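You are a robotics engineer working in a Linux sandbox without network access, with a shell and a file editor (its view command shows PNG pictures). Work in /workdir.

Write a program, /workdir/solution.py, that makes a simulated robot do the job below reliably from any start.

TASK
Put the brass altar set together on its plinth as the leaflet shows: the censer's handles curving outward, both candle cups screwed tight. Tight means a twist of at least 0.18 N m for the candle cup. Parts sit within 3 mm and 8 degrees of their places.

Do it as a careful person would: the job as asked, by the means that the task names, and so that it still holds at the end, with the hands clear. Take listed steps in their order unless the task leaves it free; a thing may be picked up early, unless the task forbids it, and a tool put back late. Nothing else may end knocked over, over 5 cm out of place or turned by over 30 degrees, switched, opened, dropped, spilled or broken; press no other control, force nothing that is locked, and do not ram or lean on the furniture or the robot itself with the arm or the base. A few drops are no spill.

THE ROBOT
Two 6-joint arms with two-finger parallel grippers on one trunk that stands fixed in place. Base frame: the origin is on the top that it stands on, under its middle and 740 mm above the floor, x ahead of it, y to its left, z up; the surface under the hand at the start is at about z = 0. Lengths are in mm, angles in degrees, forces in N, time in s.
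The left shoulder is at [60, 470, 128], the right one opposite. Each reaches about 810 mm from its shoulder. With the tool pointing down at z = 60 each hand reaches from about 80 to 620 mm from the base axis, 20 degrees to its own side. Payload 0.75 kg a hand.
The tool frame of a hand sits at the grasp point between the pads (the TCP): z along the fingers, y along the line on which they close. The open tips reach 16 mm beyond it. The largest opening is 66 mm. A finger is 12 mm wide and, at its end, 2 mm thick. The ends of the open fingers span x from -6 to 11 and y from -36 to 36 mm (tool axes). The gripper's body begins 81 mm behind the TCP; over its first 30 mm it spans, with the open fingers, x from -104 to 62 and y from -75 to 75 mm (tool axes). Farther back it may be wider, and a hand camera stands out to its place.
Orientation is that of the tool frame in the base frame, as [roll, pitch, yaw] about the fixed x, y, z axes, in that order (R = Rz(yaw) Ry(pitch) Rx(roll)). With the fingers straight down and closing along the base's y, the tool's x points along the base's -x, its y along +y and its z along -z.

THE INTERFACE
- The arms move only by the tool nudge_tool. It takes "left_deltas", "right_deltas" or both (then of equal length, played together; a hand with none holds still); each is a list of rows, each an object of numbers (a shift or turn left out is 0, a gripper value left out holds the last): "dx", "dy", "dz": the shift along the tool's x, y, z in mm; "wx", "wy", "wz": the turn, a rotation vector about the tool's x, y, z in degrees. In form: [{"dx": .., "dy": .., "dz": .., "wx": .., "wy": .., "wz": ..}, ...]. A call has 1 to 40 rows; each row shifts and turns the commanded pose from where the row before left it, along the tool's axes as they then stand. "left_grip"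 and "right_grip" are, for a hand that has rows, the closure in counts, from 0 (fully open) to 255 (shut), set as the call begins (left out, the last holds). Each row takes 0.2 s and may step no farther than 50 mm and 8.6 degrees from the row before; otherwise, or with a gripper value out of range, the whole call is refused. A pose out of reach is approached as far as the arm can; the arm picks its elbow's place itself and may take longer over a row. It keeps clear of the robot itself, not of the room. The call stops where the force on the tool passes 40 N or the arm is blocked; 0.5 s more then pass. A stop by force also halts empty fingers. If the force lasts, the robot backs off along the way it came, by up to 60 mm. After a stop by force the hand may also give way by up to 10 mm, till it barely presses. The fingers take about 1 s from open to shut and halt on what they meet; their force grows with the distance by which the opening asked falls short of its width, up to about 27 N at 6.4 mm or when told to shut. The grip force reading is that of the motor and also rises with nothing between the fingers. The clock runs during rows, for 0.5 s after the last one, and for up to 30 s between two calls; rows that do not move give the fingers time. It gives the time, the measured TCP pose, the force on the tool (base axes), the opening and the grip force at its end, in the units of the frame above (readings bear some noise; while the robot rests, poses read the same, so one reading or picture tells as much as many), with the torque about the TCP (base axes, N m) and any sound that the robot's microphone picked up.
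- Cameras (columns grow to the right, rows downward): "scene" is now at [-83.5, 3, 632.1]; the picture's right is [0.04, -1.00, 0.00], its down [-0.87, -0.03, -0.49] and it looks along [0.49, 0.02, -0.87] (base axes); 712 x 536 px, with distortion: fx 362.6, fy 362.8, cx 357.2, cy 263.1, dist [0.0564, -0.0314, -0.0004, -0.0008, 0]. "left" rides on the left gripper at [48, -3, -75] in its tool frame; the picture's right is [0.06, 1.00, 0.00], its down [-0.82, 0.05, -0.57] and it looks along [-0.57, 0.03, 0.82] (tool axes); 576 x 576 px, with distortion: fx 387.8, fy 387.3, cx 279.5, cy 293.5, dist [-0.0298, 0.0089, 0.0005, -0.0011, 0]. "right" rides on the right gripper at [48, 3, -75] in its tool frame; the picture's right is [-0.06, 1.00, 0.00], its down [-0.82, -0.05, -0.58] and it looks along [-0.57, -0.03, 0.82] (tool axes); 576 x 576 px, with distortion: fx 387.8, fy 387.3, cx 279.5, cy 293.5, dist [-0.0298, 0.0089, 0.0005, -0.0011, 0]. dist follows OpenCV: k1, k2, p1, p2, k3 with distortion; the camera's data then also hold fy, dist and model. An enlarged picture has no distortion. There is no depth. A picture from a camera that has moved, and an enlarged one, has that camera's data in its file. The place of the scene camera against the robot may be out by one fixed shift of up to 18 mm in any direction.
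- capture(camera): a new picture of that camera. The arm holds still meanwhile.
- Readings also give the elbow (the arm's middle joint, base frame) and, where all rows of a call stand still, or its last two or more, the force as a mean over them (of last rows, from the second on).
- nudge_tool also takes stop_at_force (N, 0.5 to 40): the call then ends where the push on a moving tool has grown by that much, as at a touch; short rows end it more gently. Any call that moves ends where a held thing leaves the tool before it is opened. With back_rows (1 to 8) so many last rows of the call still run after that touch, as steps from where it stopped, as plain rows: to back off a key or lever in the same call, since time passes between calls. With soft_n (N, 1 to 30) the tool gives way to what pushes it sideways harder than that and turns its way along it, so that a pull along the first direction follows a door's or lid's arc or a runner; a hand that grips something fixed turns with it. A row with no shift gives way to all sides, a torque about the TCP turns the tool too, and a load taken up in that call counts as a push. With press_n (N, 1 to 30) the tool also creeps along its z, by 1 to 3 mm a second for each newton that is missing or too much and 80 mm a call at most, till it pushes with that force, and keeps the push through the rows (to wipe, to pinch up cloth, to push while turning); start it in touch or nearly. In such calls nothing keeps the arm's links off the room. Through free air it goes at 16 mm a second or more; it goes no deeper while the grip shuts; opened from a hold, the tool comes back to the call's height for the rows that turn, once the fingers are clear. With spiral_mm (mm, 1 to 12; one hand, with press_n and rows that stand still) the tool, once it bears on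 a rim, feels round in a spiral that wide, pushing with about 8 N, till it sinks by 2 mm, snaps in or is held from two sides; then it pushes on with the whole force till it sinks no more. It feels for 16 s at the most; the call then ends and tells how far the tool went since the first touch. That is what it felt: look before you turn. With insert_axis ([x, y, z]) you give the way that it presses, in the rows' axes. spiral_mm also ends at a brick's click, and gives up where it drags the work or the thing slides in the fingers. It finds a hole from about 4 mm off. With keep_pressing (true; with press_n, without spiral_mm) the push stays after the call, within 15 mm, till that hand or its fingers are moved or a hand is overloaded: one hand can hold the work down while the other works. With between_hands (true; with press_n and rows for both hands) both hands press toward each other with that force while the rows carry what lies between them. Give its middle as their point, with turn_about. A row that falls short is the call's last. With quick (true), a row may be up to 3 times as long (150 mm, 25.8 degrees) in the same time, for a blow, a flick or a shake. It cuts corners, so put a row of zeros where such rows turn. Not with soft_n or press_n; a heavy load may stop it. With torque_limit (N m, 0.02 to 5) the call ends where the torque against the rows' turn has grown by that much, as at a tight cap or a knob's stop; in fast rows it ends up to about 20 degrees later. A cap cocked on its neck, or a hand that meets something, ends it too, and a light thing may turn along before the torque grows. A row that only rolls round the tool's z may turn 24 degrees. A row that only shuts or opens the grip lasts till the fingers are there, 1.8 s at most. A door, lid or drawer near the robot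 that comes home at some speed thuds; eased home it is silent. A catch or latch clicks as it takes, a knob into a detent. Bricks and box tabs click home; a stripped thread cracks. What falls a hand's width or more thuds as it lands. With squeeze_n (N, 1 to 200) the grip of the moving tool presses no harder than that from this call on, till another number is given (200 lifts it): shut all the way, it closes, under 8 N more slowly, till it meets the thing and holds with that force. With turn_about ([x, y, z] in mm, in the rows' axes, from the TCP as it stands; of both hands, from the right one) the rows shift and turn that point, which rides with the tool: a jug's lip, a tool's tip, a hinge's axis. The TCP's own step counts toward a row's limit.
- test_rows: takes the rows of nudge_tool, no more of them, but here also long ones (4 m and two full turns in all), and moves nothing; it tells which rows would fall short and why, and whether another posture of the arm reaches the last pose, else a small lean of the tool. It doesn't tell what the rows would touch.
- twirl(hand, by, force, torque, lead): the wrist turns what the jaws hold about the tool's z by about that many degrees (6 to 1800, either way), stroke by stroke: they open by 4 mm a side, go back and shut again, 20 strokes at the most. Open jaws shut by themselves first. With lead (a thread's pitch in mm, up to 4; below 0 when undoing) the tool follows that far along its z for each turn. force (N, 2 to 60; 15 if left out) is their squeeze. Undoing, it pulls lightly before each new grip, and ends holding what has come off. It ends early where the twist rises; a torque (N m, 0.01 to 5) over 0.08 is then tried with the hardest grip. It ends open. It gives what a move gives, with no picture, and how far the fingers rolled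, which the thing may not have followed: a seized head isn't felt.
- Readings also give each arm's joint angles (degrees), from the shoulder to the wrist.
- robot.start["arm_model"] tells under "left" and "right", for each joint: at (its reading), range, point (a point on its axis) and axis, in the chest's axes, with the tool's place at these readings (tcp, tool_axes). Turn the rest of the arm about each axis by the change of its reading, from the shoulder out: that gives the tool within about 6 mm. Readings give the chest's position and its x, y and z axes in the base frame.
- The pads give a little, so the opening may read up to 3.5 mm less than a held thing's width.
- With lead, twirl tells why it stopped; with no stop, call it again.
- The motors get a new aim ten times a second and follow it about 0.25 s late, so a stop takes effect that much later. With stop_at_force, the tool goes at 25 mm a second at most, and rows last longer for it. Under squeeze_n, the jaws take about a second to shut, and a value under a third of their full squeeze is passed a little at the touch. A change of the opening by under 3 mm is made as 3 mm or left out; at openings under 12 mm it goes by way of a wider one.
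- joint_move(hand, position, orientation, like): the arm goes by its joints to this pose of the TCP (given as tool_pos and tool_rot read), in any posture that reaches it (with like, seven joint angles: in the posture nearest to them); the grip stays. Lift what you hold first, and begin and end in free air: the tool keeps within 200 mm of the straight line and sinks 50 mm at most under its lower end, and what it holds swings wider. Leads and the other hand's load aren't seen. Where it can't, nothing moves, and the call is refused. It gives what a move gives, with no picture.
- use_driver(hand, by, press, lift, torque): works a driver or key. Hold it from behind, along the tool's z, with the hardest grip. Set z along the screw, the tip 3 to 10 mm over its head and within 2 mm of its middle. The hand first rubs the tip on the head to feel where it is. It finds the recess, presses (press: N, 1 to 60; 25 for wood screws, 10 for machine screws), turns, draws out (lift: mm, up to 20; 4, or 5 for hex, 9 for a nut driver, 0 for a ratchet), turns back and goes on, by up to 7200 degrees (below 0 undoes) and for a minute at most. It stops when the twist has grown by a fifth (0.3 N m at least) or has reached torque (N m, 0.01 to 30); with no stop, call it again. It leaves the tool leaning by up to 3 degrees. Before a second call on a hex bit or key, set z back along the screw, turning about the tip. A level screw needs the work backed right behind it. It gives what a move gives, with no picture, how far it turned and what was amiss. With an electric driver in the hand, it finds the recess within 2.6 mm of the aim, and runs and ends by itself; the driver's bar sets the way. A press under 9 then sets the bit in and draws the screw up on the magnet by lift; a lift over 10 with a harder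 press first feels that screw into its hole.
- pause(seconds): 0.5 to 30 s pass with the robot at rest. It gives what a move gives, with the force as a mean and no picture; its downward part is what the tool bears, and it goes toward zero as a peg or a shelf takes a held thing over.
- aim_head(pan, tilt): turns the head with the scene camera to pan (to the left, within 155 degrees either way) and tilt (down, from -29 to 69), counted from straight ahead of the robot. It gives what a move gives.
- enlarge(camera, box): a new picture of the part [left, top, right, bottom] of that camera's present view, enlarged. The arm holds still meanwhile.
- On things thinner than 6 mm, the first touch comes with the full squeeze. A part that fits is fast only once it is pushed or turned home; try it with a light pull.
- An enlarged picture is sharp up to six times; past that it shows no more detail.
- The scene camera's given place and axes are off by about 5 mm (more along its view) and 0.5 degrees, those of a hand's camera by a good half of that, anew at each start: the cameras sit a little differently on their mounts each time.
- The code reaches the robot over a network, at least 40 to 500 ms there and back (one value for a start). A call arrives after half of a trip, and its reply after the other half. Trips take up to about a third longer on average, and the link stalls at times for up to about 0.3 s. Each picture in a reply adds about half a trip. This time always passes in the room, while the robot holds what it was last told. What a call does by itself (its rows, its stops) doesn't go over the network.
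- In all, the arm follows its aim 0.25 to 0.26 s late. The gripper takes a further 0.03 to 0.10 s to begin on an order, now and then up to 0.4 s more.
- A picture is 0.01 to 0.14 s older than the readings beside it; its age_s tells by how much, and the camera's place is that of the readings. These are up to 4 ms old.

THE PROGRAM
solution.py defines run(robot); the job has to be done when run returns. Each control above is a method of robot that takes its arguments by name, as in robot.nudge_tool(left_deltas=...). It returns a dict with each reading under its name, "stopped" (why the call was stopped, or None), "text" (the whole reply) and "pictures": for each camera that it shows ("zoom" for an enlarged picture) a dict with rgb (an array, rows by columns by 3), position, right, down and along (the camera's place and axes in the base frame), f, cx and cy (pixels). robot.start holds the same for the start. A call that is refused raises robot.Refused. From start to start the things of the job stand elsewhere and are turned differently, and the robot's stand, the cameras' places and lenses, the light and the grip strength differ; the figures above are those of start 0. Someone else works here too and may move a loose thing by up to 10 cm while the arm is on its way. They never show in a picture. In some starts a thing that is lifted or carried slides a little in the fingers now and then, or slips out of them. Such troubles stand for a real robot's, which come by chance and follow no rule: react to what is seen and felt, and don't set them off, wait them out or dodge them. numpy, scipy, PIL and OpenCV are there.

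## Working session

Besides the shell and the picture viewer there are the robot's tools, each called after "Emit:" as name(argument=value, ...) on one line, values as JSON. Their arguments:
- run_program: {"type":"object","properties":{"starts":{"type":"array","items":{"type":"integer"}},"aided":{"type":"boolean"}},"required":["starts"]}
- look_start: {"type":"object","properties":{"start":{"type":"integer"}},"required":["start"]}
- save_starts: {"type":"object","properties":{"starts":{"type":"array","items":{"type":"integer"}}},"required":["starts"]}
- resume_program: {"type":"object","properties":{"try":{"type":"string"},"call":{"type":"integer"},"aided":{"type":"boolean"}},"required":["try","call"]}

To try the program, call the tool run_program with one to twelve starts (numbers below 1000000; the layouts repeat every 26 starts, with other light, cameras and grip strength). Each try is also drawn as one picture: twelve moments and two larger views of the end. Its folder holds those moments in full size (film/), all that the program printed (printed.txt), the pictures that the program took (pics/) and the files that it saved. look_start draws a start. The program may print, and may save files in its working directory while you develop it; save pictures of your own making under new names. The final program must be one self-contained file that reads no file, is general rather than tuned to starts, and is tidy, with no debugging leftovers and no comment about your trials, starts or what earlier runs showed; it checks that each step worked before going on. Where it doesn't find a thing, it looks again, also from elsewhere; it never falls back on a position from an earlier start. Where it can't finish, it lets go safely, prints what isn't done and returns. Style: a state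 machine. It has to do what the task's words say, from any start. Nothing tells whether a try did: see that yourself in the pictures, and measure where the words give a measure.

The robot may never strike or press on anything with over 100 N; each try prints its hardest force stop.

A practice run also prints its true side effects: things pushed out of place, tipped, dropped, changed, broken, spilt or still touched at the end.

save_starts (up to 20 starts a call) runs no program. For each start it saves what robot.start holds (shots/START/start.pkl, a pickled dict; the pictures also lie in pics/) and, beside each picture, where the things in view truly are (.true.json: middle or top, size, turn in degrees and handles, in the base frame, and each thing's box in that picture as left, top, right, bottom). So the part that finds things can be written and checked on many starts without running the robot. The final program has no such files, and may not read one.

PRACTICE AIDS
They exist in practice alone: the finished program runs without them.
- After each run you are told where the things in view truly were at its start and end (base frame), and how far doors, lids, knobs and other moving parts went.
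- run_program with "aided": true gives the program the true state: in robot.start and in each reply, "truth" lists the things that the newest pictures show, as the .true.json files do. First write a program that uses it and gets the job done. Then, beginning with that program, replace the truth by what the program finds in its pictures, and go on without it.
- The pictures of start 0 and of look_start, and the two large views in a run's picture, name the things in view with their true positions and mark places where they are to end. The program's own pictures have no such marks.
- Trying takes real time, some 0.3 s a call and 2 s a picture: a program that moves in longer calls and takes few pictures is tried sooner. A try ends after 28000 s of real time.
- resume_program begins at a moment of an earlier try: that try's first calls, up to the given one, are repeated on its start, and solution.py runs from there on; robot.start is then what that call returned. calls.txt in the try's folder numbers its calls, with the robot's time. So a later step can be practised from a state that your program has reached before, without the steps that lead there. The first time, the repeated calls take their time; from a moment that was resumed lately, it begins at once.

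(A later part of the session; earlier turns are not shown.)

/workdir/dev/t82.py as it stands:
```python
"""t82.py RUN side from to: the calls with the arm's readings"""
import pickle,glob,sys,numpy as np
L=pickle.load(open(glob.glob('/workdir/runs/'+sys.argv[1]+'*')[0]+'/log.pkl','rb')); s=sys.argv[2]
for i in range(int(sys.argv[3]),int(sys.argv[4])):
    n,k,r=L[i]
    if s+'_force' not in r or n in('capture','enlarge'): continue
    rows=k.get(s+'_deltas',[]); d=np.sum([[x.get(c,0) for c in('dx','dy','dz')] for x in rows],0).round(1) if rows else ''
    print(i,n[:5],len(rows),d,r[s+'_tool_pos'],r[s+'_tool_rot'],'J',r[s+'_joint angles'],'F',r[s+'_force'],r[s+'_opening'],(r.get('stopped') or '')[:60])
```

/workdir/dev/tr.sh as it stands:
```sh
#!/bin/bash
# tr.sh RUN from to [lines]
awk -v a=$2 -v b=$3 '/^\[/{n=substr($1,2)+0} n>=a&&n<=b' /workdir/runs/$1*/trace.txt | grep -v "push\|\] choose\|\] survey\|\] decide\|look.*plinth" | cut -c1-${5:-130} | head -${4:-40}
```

Emit:
run_program(starts=[154,155,156,157,158,159,160,161,162,163,164,165])

```text
start 154: the program ran to its end; ended at 2511 s after 1919 calls; force stops 0; side effects: none; picture: runs/032_start154/film.png
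truly, at the start (base frame, mm): altar plinth middle [455.0, 95.0, 15.0], turned -98.0 degrees; censer stand middle [313.0, 209.0, 19.0], turned 38.0 degrees; censer bowl middle [277.0, -10.0, 36.0], turned -71.0 degrees; censer lid middle [477.0, 419.0, 31.0], turned 55.0 degrees; censer handle middle [257.0, -227.0, 6.0], turned -82.0 degrees; candlestick foot middle [339.0, 598.0, 55.0], turned -70.0 degrees; candlestick stem middle [293.0, 434.0, 28.0], turned -116.0 degrees; drip dish middle [282.0, 350.0, 8.0], turned 120.0 degrees; censer handle middle [382.0, -199.0, 6.0], turned -27.0 degrees; candlestick foot middle [291.0, -132.0, 55.0], turned 178.0 degrees; candlestick stem middle [526.0, -261.0, 28.0], turned 146.0 degrees; drip dish middle [353.0, -363.0, 8.0], turned 124.0 degrees; candle cup middle [147.0, 292.0, 13.0], turned 66.0 degrees; candle cup middle [570.0, -139.0, 13.0], turned -125.0 degrees; handle block middle [465.0, -180.0, 12.0], turned -90.0 degrees
truly, at the end (base frame, mm): altar plinth middle [455.0, 95.0, 15.0], turned -98.0 degrees; censer stand middle [455.0, 95.0, 43.0], turned 82.0 degrees; censer bowl middle [455.0, 95.0, 86.0], turned -98.0 degrees; censer lid middle [454.0, 94.0, 146.0], turned -98.0 degrees; censer handle middle [464.0, 164.0, 122.0], turned 82.0 degrees; candlestick foot middle [473.0, 229.0, 79.0], turned -99.0 degrees; candlestick stem middle [472.0, 229.0, 86.0], turned 120.0 degrees; drip dish middle [472.0, 229.0, 122.0], turned -38.0 degrees; censer handle middle [445.0, 25.0, 122.0], turned -98.0 degrees; candlestick foot middle [437.0, -38.0, 79.0], turned -99.0 degrees; candlestick stem middle [437.0, -39.0, 86.0], turned 176.0 degrees; drip dish middle [437.0, -39.0, 122.0], turned 72.0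 degrees; candle cup middle [473.0, 229.0, 140.0], turned -173.0 degrees; candle cup middle [437.0, -38.0, 140.0], turned 88.0 degrees; handle block middle [465.0, -180.0, 12.0], turned -90.0 degrees
tw13/18/24/32; tw13/7/11/35; 943:set_down; 1019:insert; 1068:insert; 1114:insert; !1173:insert:the candle cup does not go in; 1227:insert; 1270:insert; 1317:insert; !1374:insert:the candle cup does not go in; 1388:set_down; 1460:insert; 1504:insert; 1546:insert; tw16/27/27/33; tw22/24/23/29
The altar set is together.

start 155: the program ran to its end; ended at 1970 s after 1270 calls; force stops 0; side effects: none; picture: runs/032_start155/film.png
truly, at the start (base frame, mm): altar plinth middle [370.0, 50.0, 15.0], turned -90.0 degrees; censer stand middle [220.0, 238.0, 19.0], turned -146.0 degrees; censer bowl middle [176.0, -52.0, 36.0], turned 106.0 degrees; censer lid middle [383.0, 338.0, 31.0], turned -68.0 degrees; censer handle middle [564.0, -311.0, 6.0], turned -76.0 degrees; candlestick foot middle [60.0, 326.0, 55.0], turned -57.0 degrees; candlestick stem middle [240.0, 69.0, 28.0], turned -110.0 degrees; drip dish middle [490.0, 341.0, 8.0], turned 154.0 degrees; censer handle middle [508.0, -320.0, 6.0], turned 159.0 degrees; candlestick foot middle [217.0, -181.0, 55.0], turned -101.0 degrees; candlestick stem middle [458.0, -21.0, 28.0], turned -79.0 degrees; drip dish middle [100.0, -225.0, 8.0], turned 104.0 degrees; candle cup middle [150.0, 83.0, 13.0], turned -107.0 degrees; candle cup middle [141.0, -350.0, 13.0], turned -129.0 degrees; handle block middle [415.0, -230.0, 12.0], turned -90.0 degrees; altar set leaflet middle [607.0, 42.0, 133.0], turned -94.0 degrees
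truly, at the end (base frame, mm): altar plinth middle [370.0, 50.0, 15.0], turned -90.0 degrees; censer stand middle [370.0, 50.0, 43.0], turned 90.0 degrees; censer bowl middle [371.0, 50.0, 86.0], turned 91.0 degrees; censer lid middle [370.0, 49.0, 146.0], turned -89.0 degrees; censer handle middle [370.0, 120.0, 122.0], turned 91.0 degrees; candlestick foot middle [371.0, 185.0, 79.0], turned -1.0 degrees; candlestick stem middle [371.0, 184.0, 86.0], turned 7.0 degrees; drip dish middle [371.0, 184.0, 122.0], turned -10.0 degrees; censer handle middle [371.0, -21.0, 122.0], turned -89.0 degrees; candlestick foot middle [370.0, -85.0, 79.0], turned 179.0 degrees; candlestick stem middle [370.0, -86.0, 86.0], turned -48.0 degrees; drip dish middle [370.0, -85.0, 122.0], turned 17.0 degrees; candle cup middle [371.0, 185.0, 140.0], turned 12.0 degrees; candle cup middle [370.0, -85.0, 140.0], turned -93.0 degrees; handle block middle [415.0, -230.0, 12.0], turned -90.0 degrees
tw11/13/25/36; tw13/4/9/42; 957:insert; tw15/22/23/28; tw29/43; !1227:leave_cup:the cup resists before it is down; tw38; tw39
The altar set is together.

start 156: the program ran to its end; ended at 1872 s after 1285 calls; force stops 0; side effects: none; picture: runs/032_start156/film.png
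truly, at the start (base frame, mm): altar plinth middle [420.0, 100.0, 15.0], turned -90.0 degrees; censer stand middle [151.0, 304.0, 19.0], turned 72.0 degrees; censer bowl middle [212.0, 77.0, 36.0], turned 46.0 degrees; censer lid middle [416.0, 400.0, 31.0], turned -174.0 degrees; censer handle middle [522.0, -101.0, 6.0], turned 143.0 degrees; candlestick foot middle [538.0, 372.0, 55.0], turned -16.0 degrees; candlestick stem middle [325.0, 80.0, 28.0], turned 75.0 degrees; drip dish middle [69.0, 273.0, 8.0], turned -179.0 degrees; censer handle middle [112.0, -69.0, 6.0], turned 169.0 degrees; candlestick foot middle [265.0, -203.0, 55.0], turned 44.0 degrees; candlestick stem middle [273.0, -77.0, 28.0], turned 18.0 degrees; drip dish middle [257.0, -318.0, 8.0], turned -73.0 degrees; candle cup middle [340.0, 326.0, 13.0], turned -150.0 degrees; candle cup middle [389.0, -239.0, 13.0], turned -123.0 degrees; handle block middle [465.0, -180.0, 12.0], turned -90.0 degrees
truly, at the end (base frame, mm): altar plinth middle [420.0, 100.0, 15.0], turned -90.0 degrees; censer stand middle [421.0, 100.0, 43.0], turned 90.0 degrees; censer bowl middle [420.0, 101.0, 86.0], turned -90.0 degrees; censer lid middle [420.0, 100.0, 146.0], turned 90.0 degrees; censer handle middle [421.0, 30.0, 122.0], turned -90.0 degrees; candlestick foot middle [420.0, 235.0, 79.0], turned -91.0 degrees; candlestick stem middle [420.0, 234.0, 86.0], turned -128.0 degrees; drip dish middle [420.0, 235.0, 122.0], turned -47.0 degrees; censer handle middle [419.0, 171.0, 122.0], turned 90.0 degrees; candlestick foot middle [420.0, -35.0, 79.0], turned -1.0 degrees; candlestick stem middle [419.0, -35.0, 86.0], turned -20.0 degrees; drip dish middle [420.0, -35.0, 122.0], turned 174.0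 degrees; candle cup middle [420.0, 235.0, 140.0], turned 44.0 degrees; candle cup middle [420.0, -35.0, 140.0], turned 161.0 degrees; handle block middle [465.0, -180.0, 12.0], turned -90.0 degrees
tw21/24/26/39; tw29/44; tw4/24/27/35; tw36
The altar set is together.

start 157: the program ran to its end; ended at 1971 s after 1319 calls; force stops 0; side effects: none; picture: runs/032_start157/film.png
truly, at the start (base frame, mm): altar plinth middle [433.0, 61.0, 15.0], turned -89.0 degrees; censer stand middle [110.0, 127.0, 19.0], turned 45.0 degrees; censer bowl middle [196.0, 0.0, 36.0], turned 147.0 degrees; censer lid middle [510.0, 345.0, 31.0], turned -144.0 degrees; censer handle middle [328.0, 95.0, 6.0], turned 91.0 degrees; candlestick foot middle [280.0, 185.0, 55.0], turned 120.0 degrees; candlestick stem middle [299.0, 362.0, 28.0], turned 48.0 degrees; drip dish middle [170.0, 221.0, 8.0], turned 103.0 degrees; censer handle middle [464.0, -353.0, 6.0], turned -74.0 degrees; candlestick foot middle [336.0, -199.0, 55.0], turned -148.0 degrees; candlestick stem middle [331.0, 309.0, 28.0], turned 1.0 degrees; drip dish middle [279.0, -289.0, 8.0], turned -173.0 degrees; candle cup middle [211.0, 366.0, 13.0], turned -12.0 degrees; candle cup middle [283.0, -95.0, 13.0], turned 102.0 degrees; handle block middle [415.0, -230.0, 12.0], turned -90.0 degrees; altar set leaflet middle [616.0, 52.0, 133.0], turned -88.0 degrees
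truly, at the end (base frame, mm): altar plinth middle [433.0, 61.0, 15.0], turned -89.0 degrees; censer stand middle [434.0, 61.0, 43.0], turned -89.0 degrees; censer bowl middle [433.0, 61.0, 86.0], turned 91.0 degrees; censer lid middle [434.0, 61.0, 146.0], turned 91.0 degrees; censer handle middle [434.0, -9.0, 122.0], turned -89.0 degrees; candlestick foot middle [432.0, 196.0, 79.0], turned -1.0 degrees; candlestick stem middle [434.0, -74.0, 86.0], turned -67.0 degrees; drip dish middle [432.0, 196.0, 122.0], turned -168.0 degrees; censer handle middle [433.0, 132.0, 122.0], turned 91.0 degrees; candlestick foot middle [435.0, -74.0, 79.0], turned 179.0 degrees; candlestick stem middle [432.0, 195.0, 86.0], turned -59.0 degrees; drip dish middle [434.0, -74.0, 122.0], turned 79.0 degrees; candle cup middle [432.0, 196.0, 140.0], turned 21.0 degrees; candle cup middle [435.0, -74.0, 140.0], turned 152.0 degrees; handle block middle [415.0, -230.0, 12.0], turned -90.0 degrees
468:set_down; tw5/22/24/32; tw16/11/10/35; 998:set_down; tw20/22/27/30; tw27/32
The altar set is together.

start 158: the program ran to its end; ended at 2474 s after 1799 calls; force stops 0; side effects: none; picture: runs/032_start158/film.png
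truly, at the start (base frame, mm): altar plinth middle [420.0, 100.0, 15.0], turned -90.0 degrees; censer stand middle [227.0, 250.0, 19.0], turned 20.0 degrees; censer bowl middle [252.0, 11.0, 36.0], turned -97.0 degrees; censer lid middle [443.0, 525.0, 31.0], turned -176.0 degrees; censer handle middle [593.0, -200.0, 6.0], turned -56.0 degrees; candlestick foot middle [336.0, 421.0, 55.0], turned -103.0 degrees; candlestick stem middle [365.0, 346.0, 28.0], turned 128.0 degrees; drip dish middle [227.0, 376.0, 8.0], turned 13.0 degrees; censer handle middle [508.0, 13.0, 6.0], turned 157.0 degrees; candlestick foot middle [375.0, -245.0, 55.0], turned 3.0 degrees; candlestick stem middle [317.0, -165.0, 28.0], turned 120.0 degrees; drip dish middle [240.0, -343.0, 8.0], turned 48.0 degrees; candle cup middle [444.0, 328.0, 13.0], turned -166.0 degrees; candle cup middle [102.0, -160.0, 13.0], turned 144.0 degrees; handle block middle [465.0, -180.0, 12.0], turned -90.0 degrees; altar set leaflet middle [661.0, 121.0, 133.0], turned -88.0 degrees
truly, at the end (base frame, mm): altar plinth middle [420.0, 99.0, 15.0], turned -90.0 degrees; censer stand middle [421.0, 99.0, 43.0], turned 90.0 degrees; censer bowl middle [421.0, 99.0, 86.0], turned -90.0 degrees; censer lid middle [420.0, 99.0, 146.0], turned 90.0 degrees; censer handle middle [422.0, 28.0, 122.0], turned -90.0 degrees; candlestick foot middle [421.0, 234.0, 79.0], turned 179.0 degrees; candlestick stem middle [421.0, 234.0, 86.0], turned 64.0 degrees; drip dish middle [421.0, 234.0, 122.0], turned 134.0 degrees; censer handle middle [421.0, 169.0, 122.0], turned 90.0 degrees; candlestick foot middle [420.0, -36.0, 79.0], turned 179.0 degrees; candlestick stem middle [420.0, -36.0, 86.0], turned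 164.0 degrees; drip dish middle [420.0, -36.0, 122.0], turned -72.0 degrees; candle cup middle [421.0, 234.0, 140.0], turned 22.0 degrees; candle cup middle [420.0, -36.0, 140.0], turned -92.0 degrees; handle block middle [465.0, -180.0, 12.0], turned -90.0 degrees
71:set_down; 390:insert; 447:insert; 543:insert; 596:insert; 689:insert; 782:insert; 833:insert; tw17/21/25/32; tw28/39; tw6/23/29/31; tw21/23/28/31
The altar set is together.

start 159: the program ran to its end; ended at 2027 s after 1573 calls; force stops 0; side effects: none; picture: runs/032_start159/film.png
truly, at the start (base frame, mm): altar plinth middle [403.0, 135.0, 15.0], turned -89.0 degrees; censer stand middle [277.0, 316.0, 19.0], turned 82.0 degrees; censer bowl middle [264.0, 181.0, 36.0], turned -111.0 degrees; censer lid middle [459.0, 421.0, 31.0], turned 1.0 degrees; censer handle middle [601.0, -219.0, 6.0], turned 140.0 degrees; candlestick foot middle [185.0, 327.0, 55.0], turned -151.0 degrees; candlestick stem middle [463.0, 552.0, 28.0], turned -55.0 degrees; drip dish middle [266.0, 449.0, 8.0], turned 76.0 degrees; censer handle middle [173.0, 19.0, 6.0], turned 160.0 degrees; candlestick foot middle [380.0, -212.0, 55.0], turned -123.0 degrees; candlestick stem middle [64.0, -54.0, 28.0], turned -22.0 degrees; drip dish middle [385.0, -122.0, 8.0], turned 18.0 degrees; candle cup middle [353.0, 470.0, 13.0], turned -51.0 degrees; candle cup middle [295.0, -143.0, 13.0], turned 4.0 degrees; handle block middle [465.0, -130.0, 12.0], turned -90.0 degrees
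truly, at the end (base frame, mm): altar plinth middle [403.0, 134.0, 15.0], turned -89.0 degrees; censer stand middle [403.0, 134.0, 43.0], turned -89.0 degrees; censer bowl middle [403.0, 134.0, 86.0], turned -88.0 degrees; censer lid middle [403.0, 134.0, 146.0], turned 92.0 degrees; censer handle middle [405.0, 63.0, 122.0], turned -88.0 degrees; candlestick foot middle [402.0, 269.0, 79.0], turned -91.0 degrees; candlestick stem middle [402.0, 269.0, 86.0], turned -112.0 degrees; drip dish middle [402.0, 269.0, 122.0], turned -39.0 degrees; censer handle middle [400.0, 204.0, 122.0], turned 92.0 degrees; candlestick foot middle [404.0, -1.0, 79.0], turned 179.0 degrees; candlestick stem middle [404.0, 0.0, 86.0], turned -68.0 degrees; drip dish middle [404.0, 0.0, 122.0], turned -90.0 degrees; candle cup middle [402.0, 269.0, 140.0], turned -177.0 degrees; candle cup middle [404.0, -1.0, 140.0], turned -121.0 degrees
354:insert; 443:insert; !469:grasp:the right arm was stopped: stopped in row 5 (right hand): the held thi; !617:grasp:the hand does not get to the candlestick stem; tw1/24/30/36; tw13/14/31/35; 1190:insert; tw14/17/24/25; tw12/25/24/28; !1378:leave_cup:the cup resists before it is down; tw4/27/29/36; tw39
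The altar set is together.

start 160: the program ran to its end; ended at 1826 s after 1320 calls; force stops 0; side effects: none; picture: runs/032_start160/film.png
truly, at the start (base frame, mm): altar plinth middle [454.0, 97.0, 15.0], turned -89.0 degrees; censer stand middle [290.0, 242.0, 19.0], turned -118.0 degrees; censer bowl middle [301.0, 112.0, 36.0], turned -89.0 degrees; censer lid middle [510.0, 467.0, 31.0], turned 155.0 degrees; censer handle middle [543.0, -173.0, 6.0], turned -68.0 degrees; candlestick foot middle [173.0, 54.0, 55.0], turned 165.0 degrees; candlestick stem middle [448.0, 355.0, 28.0], turned 175.0 degrees; drip dish middle [193.0, 326.0, 8.0], turned -23.0 degrees; censer handle middle [376.0, -159.0, 12.0], turned -14.0 degrees; candlestick foot middle [283.0, -199.0, 55.0], turned -11.0 degrees; candlestick stem middle [209.0, -23.0, 28.0], turned -126.0 degrees; drip dish middle [650.0, -171.0, 8.0], turned -104.0 degrees; candle cup middle [349.0, 530.0, 13.0], turned -26.0 degrees; candle cup middle [482.0, -362.0, 13.0], turned 47.0 degrees; handle block middle [406.0, -183.0, 12.0], turned -90.0 degrees
truly, at the end (base frame, mm): altar plinth middle [454.0, 97.0, 15.0], turned -89.0 degrees; censer stand middle [454.0, 98.0, 43.0], turned -89.0 degrees; censer bowl middle [453.0, 97.0, 86.0], turned 91.0 degrees; censer lid middle [453.0, 98.0, 146.0], turned 91.0 degrees; censer handle middle [452.0, 168.0, 122.0], turned 91.0 degrees; candlestick foot middle [452.0, 232.0, 79.0], turned -90.0 degrees; candlestick stem middle [452.0, 232.0, 86.0], turned 112.0 degrees; drip dish middle [451.0, 233.0, 122.0], turned -145.0 degrees; censer handle middle [454.0, 27.0, 122.0], turned -89.0 degrees; candlestick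 foot middle [456.0, -37.0, 79.0], turned -90.0 degrees; candlestick stem middle [456.0, -38.0, 86.0], turned -169.0 degrees; drip dish middle [456.0, -38.0, 122.0], turned -58.0 degrees; candle cup middle [452.0, 232.0, 140.0], turned -180.0 degrees; candle cup middle [456.0, -37.0, 140.0], turned 177.0 degrees; handle block middle [406.0, -183.0, 12.0], turned -91.0 degrees
584:reach; tw19/26/24/28; tw13/8/-1/36; tw14/27/26/32; tw26/26/28
The altar set is together.

start 161: the program ran to its end; ended at 1936 s after 1357 calls; force stops 0; side effects: none; picture: runs/032_start161/film.png
truly, at the start (base frame, mm): altar plinth middle [419.0, 122.0, 15.0], turned -93.0 degrees; censer stand middle [241.0, 175.0, 19.0], turned -13.0 degrees; censer bowl middle [245.0, 51.0, 36.0], turned -168.0 degrees; censer lid middle [410.0, 527.0, 31.0], turned -154.0 degrees; censer handle middle [521.0, 41.0, 6.0], turned -1.0 degrees; candlestick foot middle [416.0, 394.0, 55.0], turned 26.0 degrees; candlestick stem middle [186.0, 378.0, 28.0], turned 159.0 degrees; drip dish middle [148.0, 256.0, 8.0], turned -15.0 degrees; censer handle middle [566.0, -282.0, 6.0], turned 65.0 degrees; candlestick foot middle [287.0, -204.0, 55.0], turned 108.0 degrees; candlestick stem middle [390.0, -121.0, 28.0], turned 158.0 degrees; drip dish middle [355.0, -312.0, 8.0], turned 88.0 degrees; candle cup middle [573.0, 455.0, 13.0], turned -163.0 degrees; candle cup middle [443.0, -324.0, 13.0], turned 111.0 degrees; handle block middle [465.0, -180.0, 12.0], turned -90.0 degrees
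truly, at the end (base frame, mm): altar plinth middle [419.0, 122.0, 15.0], turned -93.0 degrees; censer stand middle [418.0, 122.0, 43.0], turned 87.0 degrees; censer bowl middle [418.0, 122.0, 86.0], turned -92.0 degrees; censer lid middle [418.0, 122.0, 146.0], turned -92.0 degrees; censer handle middle [416.0, 51.0, 122.0], turned -92.0 degrees; candlestick foot middle [427.0, 257.0, 79.0], turned -5.0 degrees; candlestick stem middle [426.0, 257.0, 86.0], turned -132.0 degrees; drip dish middle [427.0, 256.0, 122.0], turned -107.0 degrees; censer handle middle [421.0, 192.0, 122.0], turned 88.0 degrees; candlestick foot middle [411.0, -13.0, 79.0], turned 85.0 degrees; candlestick stem middle [411.0, -12.0, 86.0], turned 156.0 degrees; drip dish middle [411.0, -12.0, 122.0], turned 9.0 degrees; candle cup middle [427.0, 257.0, 140.0], turned 58.0 degrees; candle cup middle [411.0, -13.0, 140.0], turned 180.0 degrees; handle block middle [465.0, -180.0, 12.0], turned -90.0 degrees
71:set_down; tw6/11/-1/38; tw35; 1038:set_down; tw24/29/37; tw37
The altar set is together.

start 162: the program ran to its end; ended at 1776 s after 1277 calls; force stops 0; side effects: none; picture: runs/032_start162/film.png
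truly, at the start (base frame, mm): altar plinth middle [344.0, 121.0, 15.0], turned -94.0 degrees; censer stand middle [211.0, 198.0, 19.0], turned 179.0 degrees; censer bowl middle [138.0, -41.0, 36.0], turned -81.0 degrees; censer lid middle [398.0, 489.0, 31.0], turned 55.0 degrees; censer handle middle [263.0, -219.0, 6.0], turned -71.0 degrees; candlestick foot middle [267.0, 370.0, 55.0], turned 34.0 degrees; candlestick stem middle [135.0, 175.0, 28.0], turned -124.0 degrees; drip dish middle [29.0, 321.0, 8.0], turned -45.0 degrees; censer handle middle [361.0, -116.0, 6.0], turned -78.0 degrees; candlestick foot middle [498.0, -177.0, 55.0], turned 18.0 degrees; candlestick stem middle [83.0, -161.0, 28.0], turned -138.0 degrees; drip dish middle [237.0, -349.0, 8.0], turned -19.0 degrees; candle cup middle [234.0, 51.0, 13.0], turned 52.0 degrees; candle cup middle [274.0, -134.0, 13.0], turned 46.0 degrees; handle block middle [400.0, -169.0, 12.0], turned -74.0 degrees; altar set leaflet middle [567.0, 155.0, 133.0], turned -92.0 degrees
truly, at the end (base frame, mm): altar plinth middle [344.0, 121.0, 15.0], turned -94.0 degrees; censer stand middle [344.0, 120.0, 43.0], turned 86.0 degrees; censer bowl middle [344.0, 121.0, 86.0], turned -95.0 degrees; censer lid middle [344.0, 121.0, 146.0], turned -95.0 degrees; censer handle middle [338.0, 50.0, 122.0], turned -95.0 degrees; candlestick foot middle [354.0, 256.0, 79.0], turned -6.0 degrees; candlestick stem middle [354.0, 255.0, 86.0], turned 174.0 degrees; drip dish middle [353.0, 256.0, 122.0], turned -109.0 degrees; censer handle middle [349.0, 191.0, 122.0], turned 85.0 degrees; candlestick foot middle [334.0, -14.0, 79.0], turned -6.0 degrees; candlestick stem middle [333.0, -13.0, 86.0], turned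 177.0 degrees; drip dish middle [333.0, -13.0, 122.0], turned -54.0 degrees; candle cup middle [354.0, 256.0, 140.0], turned -139.0 degrees; candle cup middle [334.0, -14.0, 140.0], turned -174.0 degrees; handle block middle [400.0, -169.0, 12.0], turned -74.0 degrees
!297:hand_over:the right arm was stopped: stopped in row 9 (right hand): the held thi; 368:set_down; !665:carry:the right arm was stopped: stopped in row 9 (right hand): the held thi; tw19/23/28/32; tw7/19/40; tw31/28/35; tw37
The altar set is together.

start 163: the program ran to its end; ended at 2399 s after 1372 calls; force stops 11, the hardest at 40 N; side effects: none; picture: runs/032_start163/film.png
truly, at the start (base frame, mm): altar plinth middle [292.0, 133.0, 15.0], turned -83.0 degrees; censer stand middle [92.0, 171.0, 19.0], turned 62.0 degrees; censer bowl middle [117.0, -227.0, 36.0], turned -100.0 degrees; censer lid middle [461.0, 415.0, 31.0], turned -146.0 degrees; censer handle middle [417.0, -124.0, 6.0], turned -14.0 degrees; candlestick foot middle [306.0, 458.0, 55.0], turned 164.0 degrees; candlestick stem middle [135.0, 268.0, 28.0], turned -77.0 degrees; drip dish middle [-16.0, 269.0, 8.0], turned -87.0 degrees; censer handle middle [159.0, -36.0, 6.0], turned 25.0 degrees; candlestick foot middle [274.0, -158.0, 55.0], turned -49.0 degrees; candlestick stem middle [564.0, -226.0, 28.0], turned 151.0 degrees; drip dish middle [448.0, -224.0, 8.0], turned 179.0 degrees; candle cup middle [205.0, 416.0, 13.0], turned -130.0 degrees; candle cup middle [102.0, -107.0, 13.0], turned -40.0 degrees; handle block middle [365.0, -180.0, 12.0], turned -90.0 degrees; altar set leaflet middle [549.0, 100.0, 133.0], turned -90.0 degrees
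truly, at the end (base frame, mm): altar plinth middle [293.0, 133.0, 15.0], turned -83.0 degrees; censer stand middle [292.0, 132.0, 43.0], turned -83.0 degrees; censer bowl middle [292.0, 132.0, 86.0], turned 98.0 degrees; censer lid middle [292.0, 132.0, 146.0], turned 98.0 degrees; censer handle middle [282.0, 202.0, 122.0], turned 98.0 degrees; candlestick foot middle [277.0, 267.0, 79.0], turned 95.0 degrees; candlestick stem middle [277.0, 266.0, 86.0], turned -92.0 degrees; drip dish middle [277.0, 267.0, 122.0], turned 117.0 degrees; censer handle middle [302.0, 62.0, 122.0], turned -82.0 degrees; candlestick foot middle [308.0, -2.0, 79.0], turned 5.0 degrees; candlestick stem middle [308.0, -2.0, 86.0], turned 179.0 degrees; drip dish middle [308.0, -1.0, 122.0], turned 90.0 degrees; candle cup middle [277.0, 267.0, 140.0], turned 141.0 degrees; candle cup middle [308.0, -2.0, 140.0], turned 176.0 degrees; handle block middle [365.0, -180.0, 12.0], turned -90.0 degrees
!150:grasp:the left arm was stopped: stopped in row 6 (left hand): the held thing; !222:carry:the left arm was stopped: stopped in row 7 (left hand): the force on t; !226:survey:the left arm was stopped: stopped in row 3 (left hand): the force on t; !230:survey:the left arm was stopped: stopped in row 6 (left hand): the force on t; !234:survey:the left arm was stopped: stopped in row 5 (left hand): the force on t; !238:survey:the left arm was stopped: stopped in row 4 (left hand): the force on t; !242:survey:the left arm was stopped: stopped in row 4 (left hand): the force on t; !246:survey:the left arm was stopped: stopped in row 3 (left hand): the force on t; !250:survey:the left arm was stopped: stopped in row 2 (left hand): the force on t; !252:survey:the left arm was stopped: stopped in row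 4 (left hand): the force on t; !257:survey:the left arm was stopped: stopped in row 5 (left hand): the force on t; 268:set_down; !455:hand_over:the right arm was stopped: stopped in row 7 (right hand): the held thi; tw18/20/29/29; tw9/6/-7/36; tw8/22/31/33; tw28/33
The altar set is together.

start 164: the program ran to its end; ended at 2185 s after 1314 calls; force stops 0; side effects: none; picture: runs/032_start164/film.png
truly, at the start (base frame, mm): altar plinth middle [423.0, 119.0, 15.0], turned 89.0 degrees; censer stand middle [272.0, 91.0, 19.0], turned -49.0 degrees; censer bowl middle [259.0, -77.0, 36.0], turned -9.0 degrees; censer lid middle [526.0, 432.0, 31.0], turned 139.0 degrees; censer handle middle [302.0, -199.0, 6.0], turned -10.0 degrees; candlestick foot middle [395.0, 364.0, 55.0], turned -11.0 degrees; candlestick stem middle [184.0, 374.0, 28.0], turned 66.0 degrees; drip dish middle [302.0, 458.0, 8.0], turned -146.0 degrees; censer handle middle [201.0, -183.0, 6.0], turned 27.0 degrees; candlestick foot middle [385.0, -186.0, 55.0], turned 104.0 degrees; candlestick stem middle [418.0, -298.0, 28.0], turned 136.0 degrees; drip dish middle [548.0, -261.0, 8.0], turned 27.0 degrees; candle cup middle [312.0, 277.0, 13.0], turned -32.0 degrees; candle cup middle [137.0, -199.0, 13.0], turned -91.0 degrees; handle block middle [465.0, -180.0, 12.0], turned -90.0 degrees
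truly, at the end (base frame, mm): altar plinth middle [423.0, 119.0, 15.0], turned 89.0 degrees; censer stand middle [424.0, 118.0, 43.0], turned 89.0 degrees; censer bowl middle [424.0, 118.0, 86.0], turned -92.0 degrees; censer lid middle [424.0, 119.0, 146.0], turned 88.0 degrees; censer handle middle [421.0, 48.0, 122.0], turned -92.0 degrees; candlestick foot middle [426.0, 254.0, 79.0], turned -2.0 degrees; candlestick stem middle [425.0, 254.0, 86.0], turned 155.0 degrees; drip dish middle [426.0, 253.0, 122.0], turned 155.0 degrees; censer handle middle [427.0, 189.0, 122.0], turned 88.0 degrees; candlestick foot middle [421.0, -16.0, 79.0], turned -92.0 degrees; candlestick stem middle [420.0, -16.0, 86.0], turned -145.0 degrees; drip dish middle [420.0, -16.0, 122.0], turned 52.0 degrees; candle cup middle [426.0, 254.0, 140.0], turned -162.0 degrees; candle cup middle [421.0, -16.0, 140.0], turned -169.0 degrees; handle block middle [465.0, -180.0, 12.0], turned -90.0 degrees
!112:align:the candlestick foot is not where it should be; !122:carry:the right arm has not followed its way; 130:set_down; tw8/9/2/37; tw33; tw12/28/26/28; tw26/33
The altar set is together.

start 165: the program ran to its end; ended at 2391 s after 1369 calls; force stops 0; side effects: none; picture: runs/032_start165/film.png
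truly, at the start (base frame, mm): altar plinth middle [456.0, 125.0, 15.0], turned -86.0 degrees; censer stand middle [318.0, 193.0, 19.0], turned 113.0 degrees; censer bowl middle [216.0, 50.0, 36.0], turned 72.0 degrees; censer lid middle [479.0, 466.0, 31.0], turned 109.0 degrees; censer handle middle [448.0, -281.0, 6.0], turned -114.0 degrees; candlestick foot middle [356.0, 546.0, 55.0], turned 165.0 degrees; candlestick stem middle [419.0, 375.0, 28.0], turned 97.0 degrees; drip dish middle [337.0, 440.0, 8.0], turned -119.0 degrees; censer handle middle [253.0, -228.0, 6.0], turned -98.0 degrees; candlestick foot middle [240.0, -84.0, 55.0], turned -139.0 degrees; candlestick stem middle [308.0, 1.0, 28.0], turned 61.0 degrees; drip dish middle [276.0, -303.0, 8.0], turned -174.0 degrees; candle cup middle [351.0, 287.0, 13.0], turned 9.0 degrees; candle cup middle [582.0, -312.0, 13.0], turned -30.0 degrees; handle block middle [465.0, -180.0, 12.0], turned -90.0 degrees
truly, at the end (base frame, mm): altar plinth middle [457.0, 126.0, 15.0], turned -86.0 degrees; censer stand middle [456.0, 125.0, 43.0], turned -86.0 degrees; censer bowl middle [456.0, 125.0, 86.0], turned -86.0 degrees; censer lid middle [456.0, 124.0, 146.0], turned 94.0 degrees; censer handle middle [462.0, 54.0, 122.0], turned -86.0 degrees; candlestick foot middle [447.0, 260.0, 79.0], turned 93.0 degrees; candlestick stem middle [447.0, 260.0, 86.0], turned -3.0 degrees; drip dish middle [447.0, 260.0, 122.0], turned 106.0 degrees; censer handle middle [451.0, 195.0, 122.0], turned 94.0 degrees; candlestick foot middle [466.0, -9.0, 79.0], turned 93.0 degrees; candlestick stem middle [466.0, -9.0, 86.0], turned -22.0 degrees; drip dish middle [467.0, -9.0, 122.0], turned -56.0 degrees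; candle cup middle [447.0, 260.0, 140.0], turned -137.0 degrees; candle cup middle [466.0, -9.0, 140.0], turned -137.0 degrees; handle block middle [465.0, -180.0, 12.0], turned -90.0 degrees
133:reach; 582:insert; !599:grasp:the right arm was stopped: stopped in row 6 (right hand): the held thi; tw16/16/26/25; tw13/21/25/34; tw14/26/23/30; tw6/2/25/39
The altar set is together.
```

```bash
cd /workdir; cd dev; ./tr.sh 032_start163 140 225 30 150; python t82.py 032_start163 left 214 268 | cut -c1-175
```

```text
[141 256s 292r] reach take:l0 seat:l0 stand
   look 23 s1.4 stand:99/98 
[150 276s 306r] grasp 
      shut 35.6 of 36 force 26.1
Trouble in 'grasp': the left arm was stopped: stopped in row 6 (left hand): the held thing left the tool; the commanded pose is now the measured one
[159 292s 314r] recover 
   forget stand [92.6 170.3 43.8]
   found stand q0.93 [92.8 172.1 19.0] tilt 0
[166 306s 326r] reach take:l0 seat:l0 stand
   look 25 s1.0 stand:100/100 
[172 322s 336r] grasp 
      shut 35.8 of 36 force 25.6
   look 26 s0.4 stand:100 
[182 337s 346r] carry seat:l0 stand
[185 351s 359r] align 
      offset [-2.3 -1.0 14.6 -0.1 -0.0 -0.0]
[194 361s 371r] insert 
      offset [0.4 -0.4 0.3 -0.0 -0.1 -0.2]
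[200 366s 381r] release 
      offset [0.4 -0.3 0.1 0.0 0.2 -0.1]
[205 372s 389r] reach take:l40 seat:l40 bowl
   look 30 s2.3 bowl:80/100 
[211 387s 399r] grasp 
      shut 55.6 of 56 force 26.3
   look 31 s1.2 bowl:53 
[222 405s 411r] carry seat:l40 bowl
Trouble in 'carry': the left arm was stopped: stopped in row 7 (left hand): the force on the tool passed its limit at 40 N (the readings are from afte
[223 408s 413r] recover 
   look 32 s0.8 bowl:56 
214 nudge 2 [-1.8  2.3  2.8] [120.8, -220.7, 79.6] [-175.8, 42.0, 85.3] J [81.2, 50.5, 0.0, 48.1, 19.6, 42.7, -25.0] F [-3.6, 21.2, 0.6] 65.6 
215 nudge 2 [ 2.3 -2.1  2.1] [120.3, -222.3, 77.0] [-175.7, 41.7, 85.1] J [81.2, 51.2, 0.0, 47.1, 19.6, 43.3, -25.0] F [-5.0, 24.7, -1.4] 65.6 
216 nudge 2 [-2.3  1.1  1.9] [120.7, -224.9, 77.0] [-176.0, 42.2, 85.0] J [81.3, 51.8, 0.0, 46.3, 19.4, 43.0, -24.9] F [-2.9, 21.1, -0.5] 65.6 
217 nudge 2 [ 2.5 -1.1  1.9] [119.7, -225.4, 76.8] [-176.2, 42.2, 84.9] J [81.4, 51.8, 0.0, 46.2, 19.1, 43.0, -24.7] F [-0.4, 2.8, 2.8] 65.6 
218 nudge 2 [ 0.3  3.8 -0.9] [119.3, -224.3, 75.0] [-175.6, 41.5, 85.1] J [81.3, 52.2, 0.0, 45.7, 19.3, 44.0, -24.6] F [-4.5, 25.5, -0.8] 65.6 
219 nudge 1 [0. 0. 0.] [120.2, -225.1, 74.9] [-175.7, 41.7, 85.1] J [81.3, 52.2, 0.0, 45.6, 19.2, 43.7, -24.6] F [-0.6, 1.8, 5.0] 55.6 
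220 nudge 6 [-39.3  -3.  -41.4] [120.4, -223.4, 87.9] [-175.7, 40.8, 84.9] J [81.3, 52.1, 0.0, 43.1, 18.1, 47.3, -23.3] F [0.7, -6.2, -11.1] 55.6 
222 nudge 40 [ 207.7  158.6 -324.6] [119.9, -214.5, 78.1] [-175.0, 37.7, 85.0] J [81.2, 52.0, 0.0, 43.7, 17.5, 49.7, -22.8] F [1.4, -7.5, -0.2] 55.6 stopped in row 7 (left han
223 joint 0  [119.5, -213.2, 76.9] [-175.1, 37.2, 84.9] J [81.2, 52.0, 0.0, 43.8, 17.4, 50.1, -22.8] F [-3.8, 21.8, -6.6] 55.6 
224 nudge 6 [-28.2  -1.1 -34.9] [120.3, -212.6, 97.6] [-175.1, 36.8, 84.7] J [81.1, 51.8, 0.0, 40.1, 16.4, 54.4, -21.4] F [0.8, -2.6, -9.5] 55.6 
226 nudge 40 [ 258.   204.6 -363.6] [119.6, -206.7, 80.6] [-174.5, 35.0, 85.1] J [81.1, 51.8, 0.0, 42.7, 16.6, 53.6, -21.7] F [1.5, -8.7, 0.4] 55.6 stopped in row 3 (left hand
227 joint 0  [119.8, -205.4, 80.0] [-174.5, 34.6, 85.0] J [81.1, 51.8, 0.0, 42.6, 16.4, 54.1, -21.6] F [-3.4, 13.7, -5.6] 55.6 
228 nudge 6 [-27.6  -6.  -35.6] [118.8, -205.1, 96.8] [-174.4, 34.3, 84.8] J [81.1, 51.6, 0.0, 39.7, 15.9, 57.4, -20.6] F [1.4, -5.1, -11.8] 55.6 
230 nudge 40 [ 213.1  182.4 -335.3] [117.4, -196.8, 82.8] [-173.7, 31.8, 85.2] J [81.1, 51.5, 0.0, 41.6, 15.7, 58.2, -20.4] F [-2.4, 14.9, -4.6] 55.6 stopped in row 6 (left ha
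231 joint 0  [117.7, -196.4, 82.5] [-173.8, 31.6, 85.1] J [81.1, 51.5, 0.0, 41.6, 15.6, 58.4, -20.4] F [-2.9, 15.7, -7.7] 55.6 
232 nudge 6 [-25.5  -4.6 -38.1] [115.8, -196.4, 107.9] [-173.4, 31.7, 85.0] J [81.2, 51.3, 0.0, 37.3, 15.4, 62.7, -19.3] F [-0.1, 0.0, -11.7] 55.6 
234 nudge 40 [ 217.   174.9 -322.9] [115.2, -188.4, 93.7] [-172.8, 29.3, 85.1] J [81.1, 51.3, 0.0, 39.3, 15.3, 63.4, -19.4] F [-3.5, 26.5, -8.6] 55.6 stopped in row 5 (left ha
235 joint 0  [115.2, -188.3, 93.2] [-172.9, 29.2, 85.0] J [81.1, 51.3, 0.0, 39.2, 15.3, 63.4, -19.4] F [2.9, -16.3, -2.4] 55.6 
236 nudge 6 [ -4.8  -1.7 -10.3] [114.4, -186.5, 110.7] [-172.8, 28.9, 84.7] J [81.1, 51.1, 0.0, 36.3, 15.0, 66.9, -18.8] F [-4.8, 25.0, -9.9] 55.6 
238 nudge 40 [  11.7  -44.9 -213.6] [114.5, -179.6, 94.3] [-172.4, 26.4, 85.1] J [81.1, 51.2, 0.0, 38.4, 14.7, 67.0, -18.6] F [-4.3, 27.7, -8.6] 55.6 stopped in row 4 (left ha
239 joint 0  [114.3, -179.4, 94.9] [-172.5, 26.3, 85.0] J [81.1, 51.3, 0.0, 38.1, 14.6, 67.3, -18.5] F [3.3, -18.9, 0.0] 55.6 
240 nudge 6 [ -3.7  -0.1 -11.6] [114.7, -177.6, 116.4] [-172.6, 26.2, 84.9] J [81.1, 51.1, 0.0, 34.3, 14.2, 71.3, -17.6] F [-4.7, 29.6, -10.1] 55.6 
242 nudge 40 [  21.   -52.  -207.8] [114.3, -171.6, 100.8] [-171.9, 23.9, 85.4] J [81.0, 51.3, 0.0, 36.3, 14.1, 71.5, -17.4] F [0.7, -5.5, -0.7] 55.6 stopped in row 4 (left ha
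243 joint 0  [114.4, -171.2, 102.1] [-172.0, 23.8, 85.3] J [81.1, 51.3, 0.0, 36.1, 14.0, 71.8, -17.3] F [3.5, -17.6, 0.0] 55.6 
244 nudge 6 [ -2.1  -2.2 -11. ] [113.5, -168.3, 122.8] [-171.8, 23.4, 85.1] J [81.1, 51.4, 0.0, 31.8, 13.8, 76.3, -16.5] F [-4.0, 29.1, -9.4] 55.6 
246 nudge 40 [  33.8  -51.7 -201.9] [113.1, -162.7, 99.0] [-171.3, 20.8, 85.3] J [81.0, 51.9, 0.0, 34.9, 13.8, 75.4, -16.7] F [-3.9, 26.1, -7.9] 55.6 stopped in row 3 (left ha
247 joint 0  [113.1, -162.6, 107.3] [-171.3, 21.0, 85.3] J [81.1, 51.8, 0.0, 33.4, 13.7, 76.7, -16.4] F [-3.7, 25.8, -8.5] 55.6 
248 nudge 6 [-12.5  -7.8 -42.7] [112.6, -158.5, 117.3] [-171.3, 19.8, 85.0] J [81.1, 52.5, 0.0, 29.9, 13.3, 80.6, -15.7] F [1.9, -15.6, -10.4] 55.6 
250 nudge 40 [  53.4  -48.  -167.5] [112.6, -156.1, 110.7] [-171.1, 18.9, 85.0] J [81.1, 52.5, 0.0, 31.0, 13.3, 80.6, -15.8] F [-1.9, 10.6, -5.9] 55.6 stopped in row 2 (left h
252 joint 0  [112.0, -156.1, 112.1] [-171.0, 18.9, 85.1] J [81.1, 52.5, 0.0, 30.8, 13.4, 80.7, -15.6] F [1.8, -15.8, 0.0] 55.6 
253 nudge 40 [  44.3  -52.8 -195.7] [112.0, -152.4, 98.6] [-170.6, 17.3, 85.2] J [81.0, 52.6, 0.0, 32.8, 13.4, 80.2, -15.9] F [2.7, -13.2, 1.9] 55.6 stopped in row 4 (left han
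254 joint 0  [111.6, -152.7, 103.8] [-170.6, 17.6, 85.2] J [81.0, 52.5, 0.0, 32.0, 13.5, 80.8, -15.8] F [0.6, -5.0, -1.4] 55.6 
255 nudge 6 [ -0.2  -2.2 -10.1] [111.1, -147.5, 104.1] [-170.3, 15.6, 84.8] J [81.0, 53.6, 0.0, 29.5, 13.3, 84.3, -15.4] F [0.2, 1.1, -0.5] 55.6 stopped in row 6 (left hand): 
257 joint 0  [111.2, -147.1, 105.9] [-170.4, 15.6, 84.8] J [81.0, 53.6, 0.0, 29.2, 13.2, 84.5, -15.4] F [-0.8, 6.2, -6.2] 55.6 
258 nudge 40 [  49.6  -53.8 -189.7] [110.3, -141.8, 96.5] [-169.8, 13.8, 84.9] J [81.0, 53.5, 0.0, 31.0, 13.3, 84.7, -15.3] F [-4.3, 26.7, -8.8] 55.6 stopped in row 5 (left ha
260 joint 0  [110.3, -142.0, 97.6] [-169.9, 13.9, 84.8] J [81.0, 53.6, 0.0, 30.6, 13.2, 85.0, -15.3] F [4.1, -17.4, 0.1] 55.6 
261 nudge 40 [  49.6  -53.1 -185.6] [100.1, -49.5, 263.1] [-169.7, 13.5, 84.5] J [80.5, 29.3, 0.0, 42.5, 13.6, 97.6, -13.3] F [4.2, -25.6, 4.9] 55.6 
262 nudge 40 [ 208.7  200.  -125.7] [328.4, 173.4, 308.8] [-175.1, 15.3, 92.1] J [40.6, 4.8, 0.0, 70.0, 14.7, 98.1, -45.0] F [13.0, -11.1, 5.3] 55.6 
263 nudge 24 [286.4   9.4 -52.6] [302.9, 462.5, 286.7] [178.5, 16.1, 102.7] J [-11.4, -23.6, 0.0, 103.6, 16.2, 97.7, -86.0] F [9.0, 1.4, 3.1] 55.6 
264 joint 0  [302.7, 463.5, 286.5] [178.5, 16.1, 102.8] J [-11.6, -23.6, 0.0, 103.7, 16.2, 97.7, -86.1] F [9.6, 0.1, 3.1] 55.6 
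265 aim_h 0  [302.5, 463.5, 286.3] [178.5, 16.1, 102.8] J [-11.6, -23.6, 0.0, 103.8, 16.2, 97.7, -86.1] F [8.8, 1.1, 1.4] 55.6 
```

```bash
cd /workdir && ls && wc -l src/*.py && cat solution.py | head -20 && ls runs 2>/dev/null | tail -5; df -h . | tail -1
```

```text
build.py
dev
old
pics
runs
shots
solution.py
src
start0
   213 src/a_geometry.py
   202 src/b_shapes.py
   486 src/c_vision.py
   264 src/d_arm.py
   346 src/e_world.py
   353 src/f_planner.py
   519 src/g_machine.py
  2383 total
import sys; sys.path.insert(0,'/workdir/dev')
import dbg
def run(robot): dbg.run(robot)
032_start161
032_start162
032_start163
032_start164
032_start165
/dev/vda        252G   30G   52G  37% /
```

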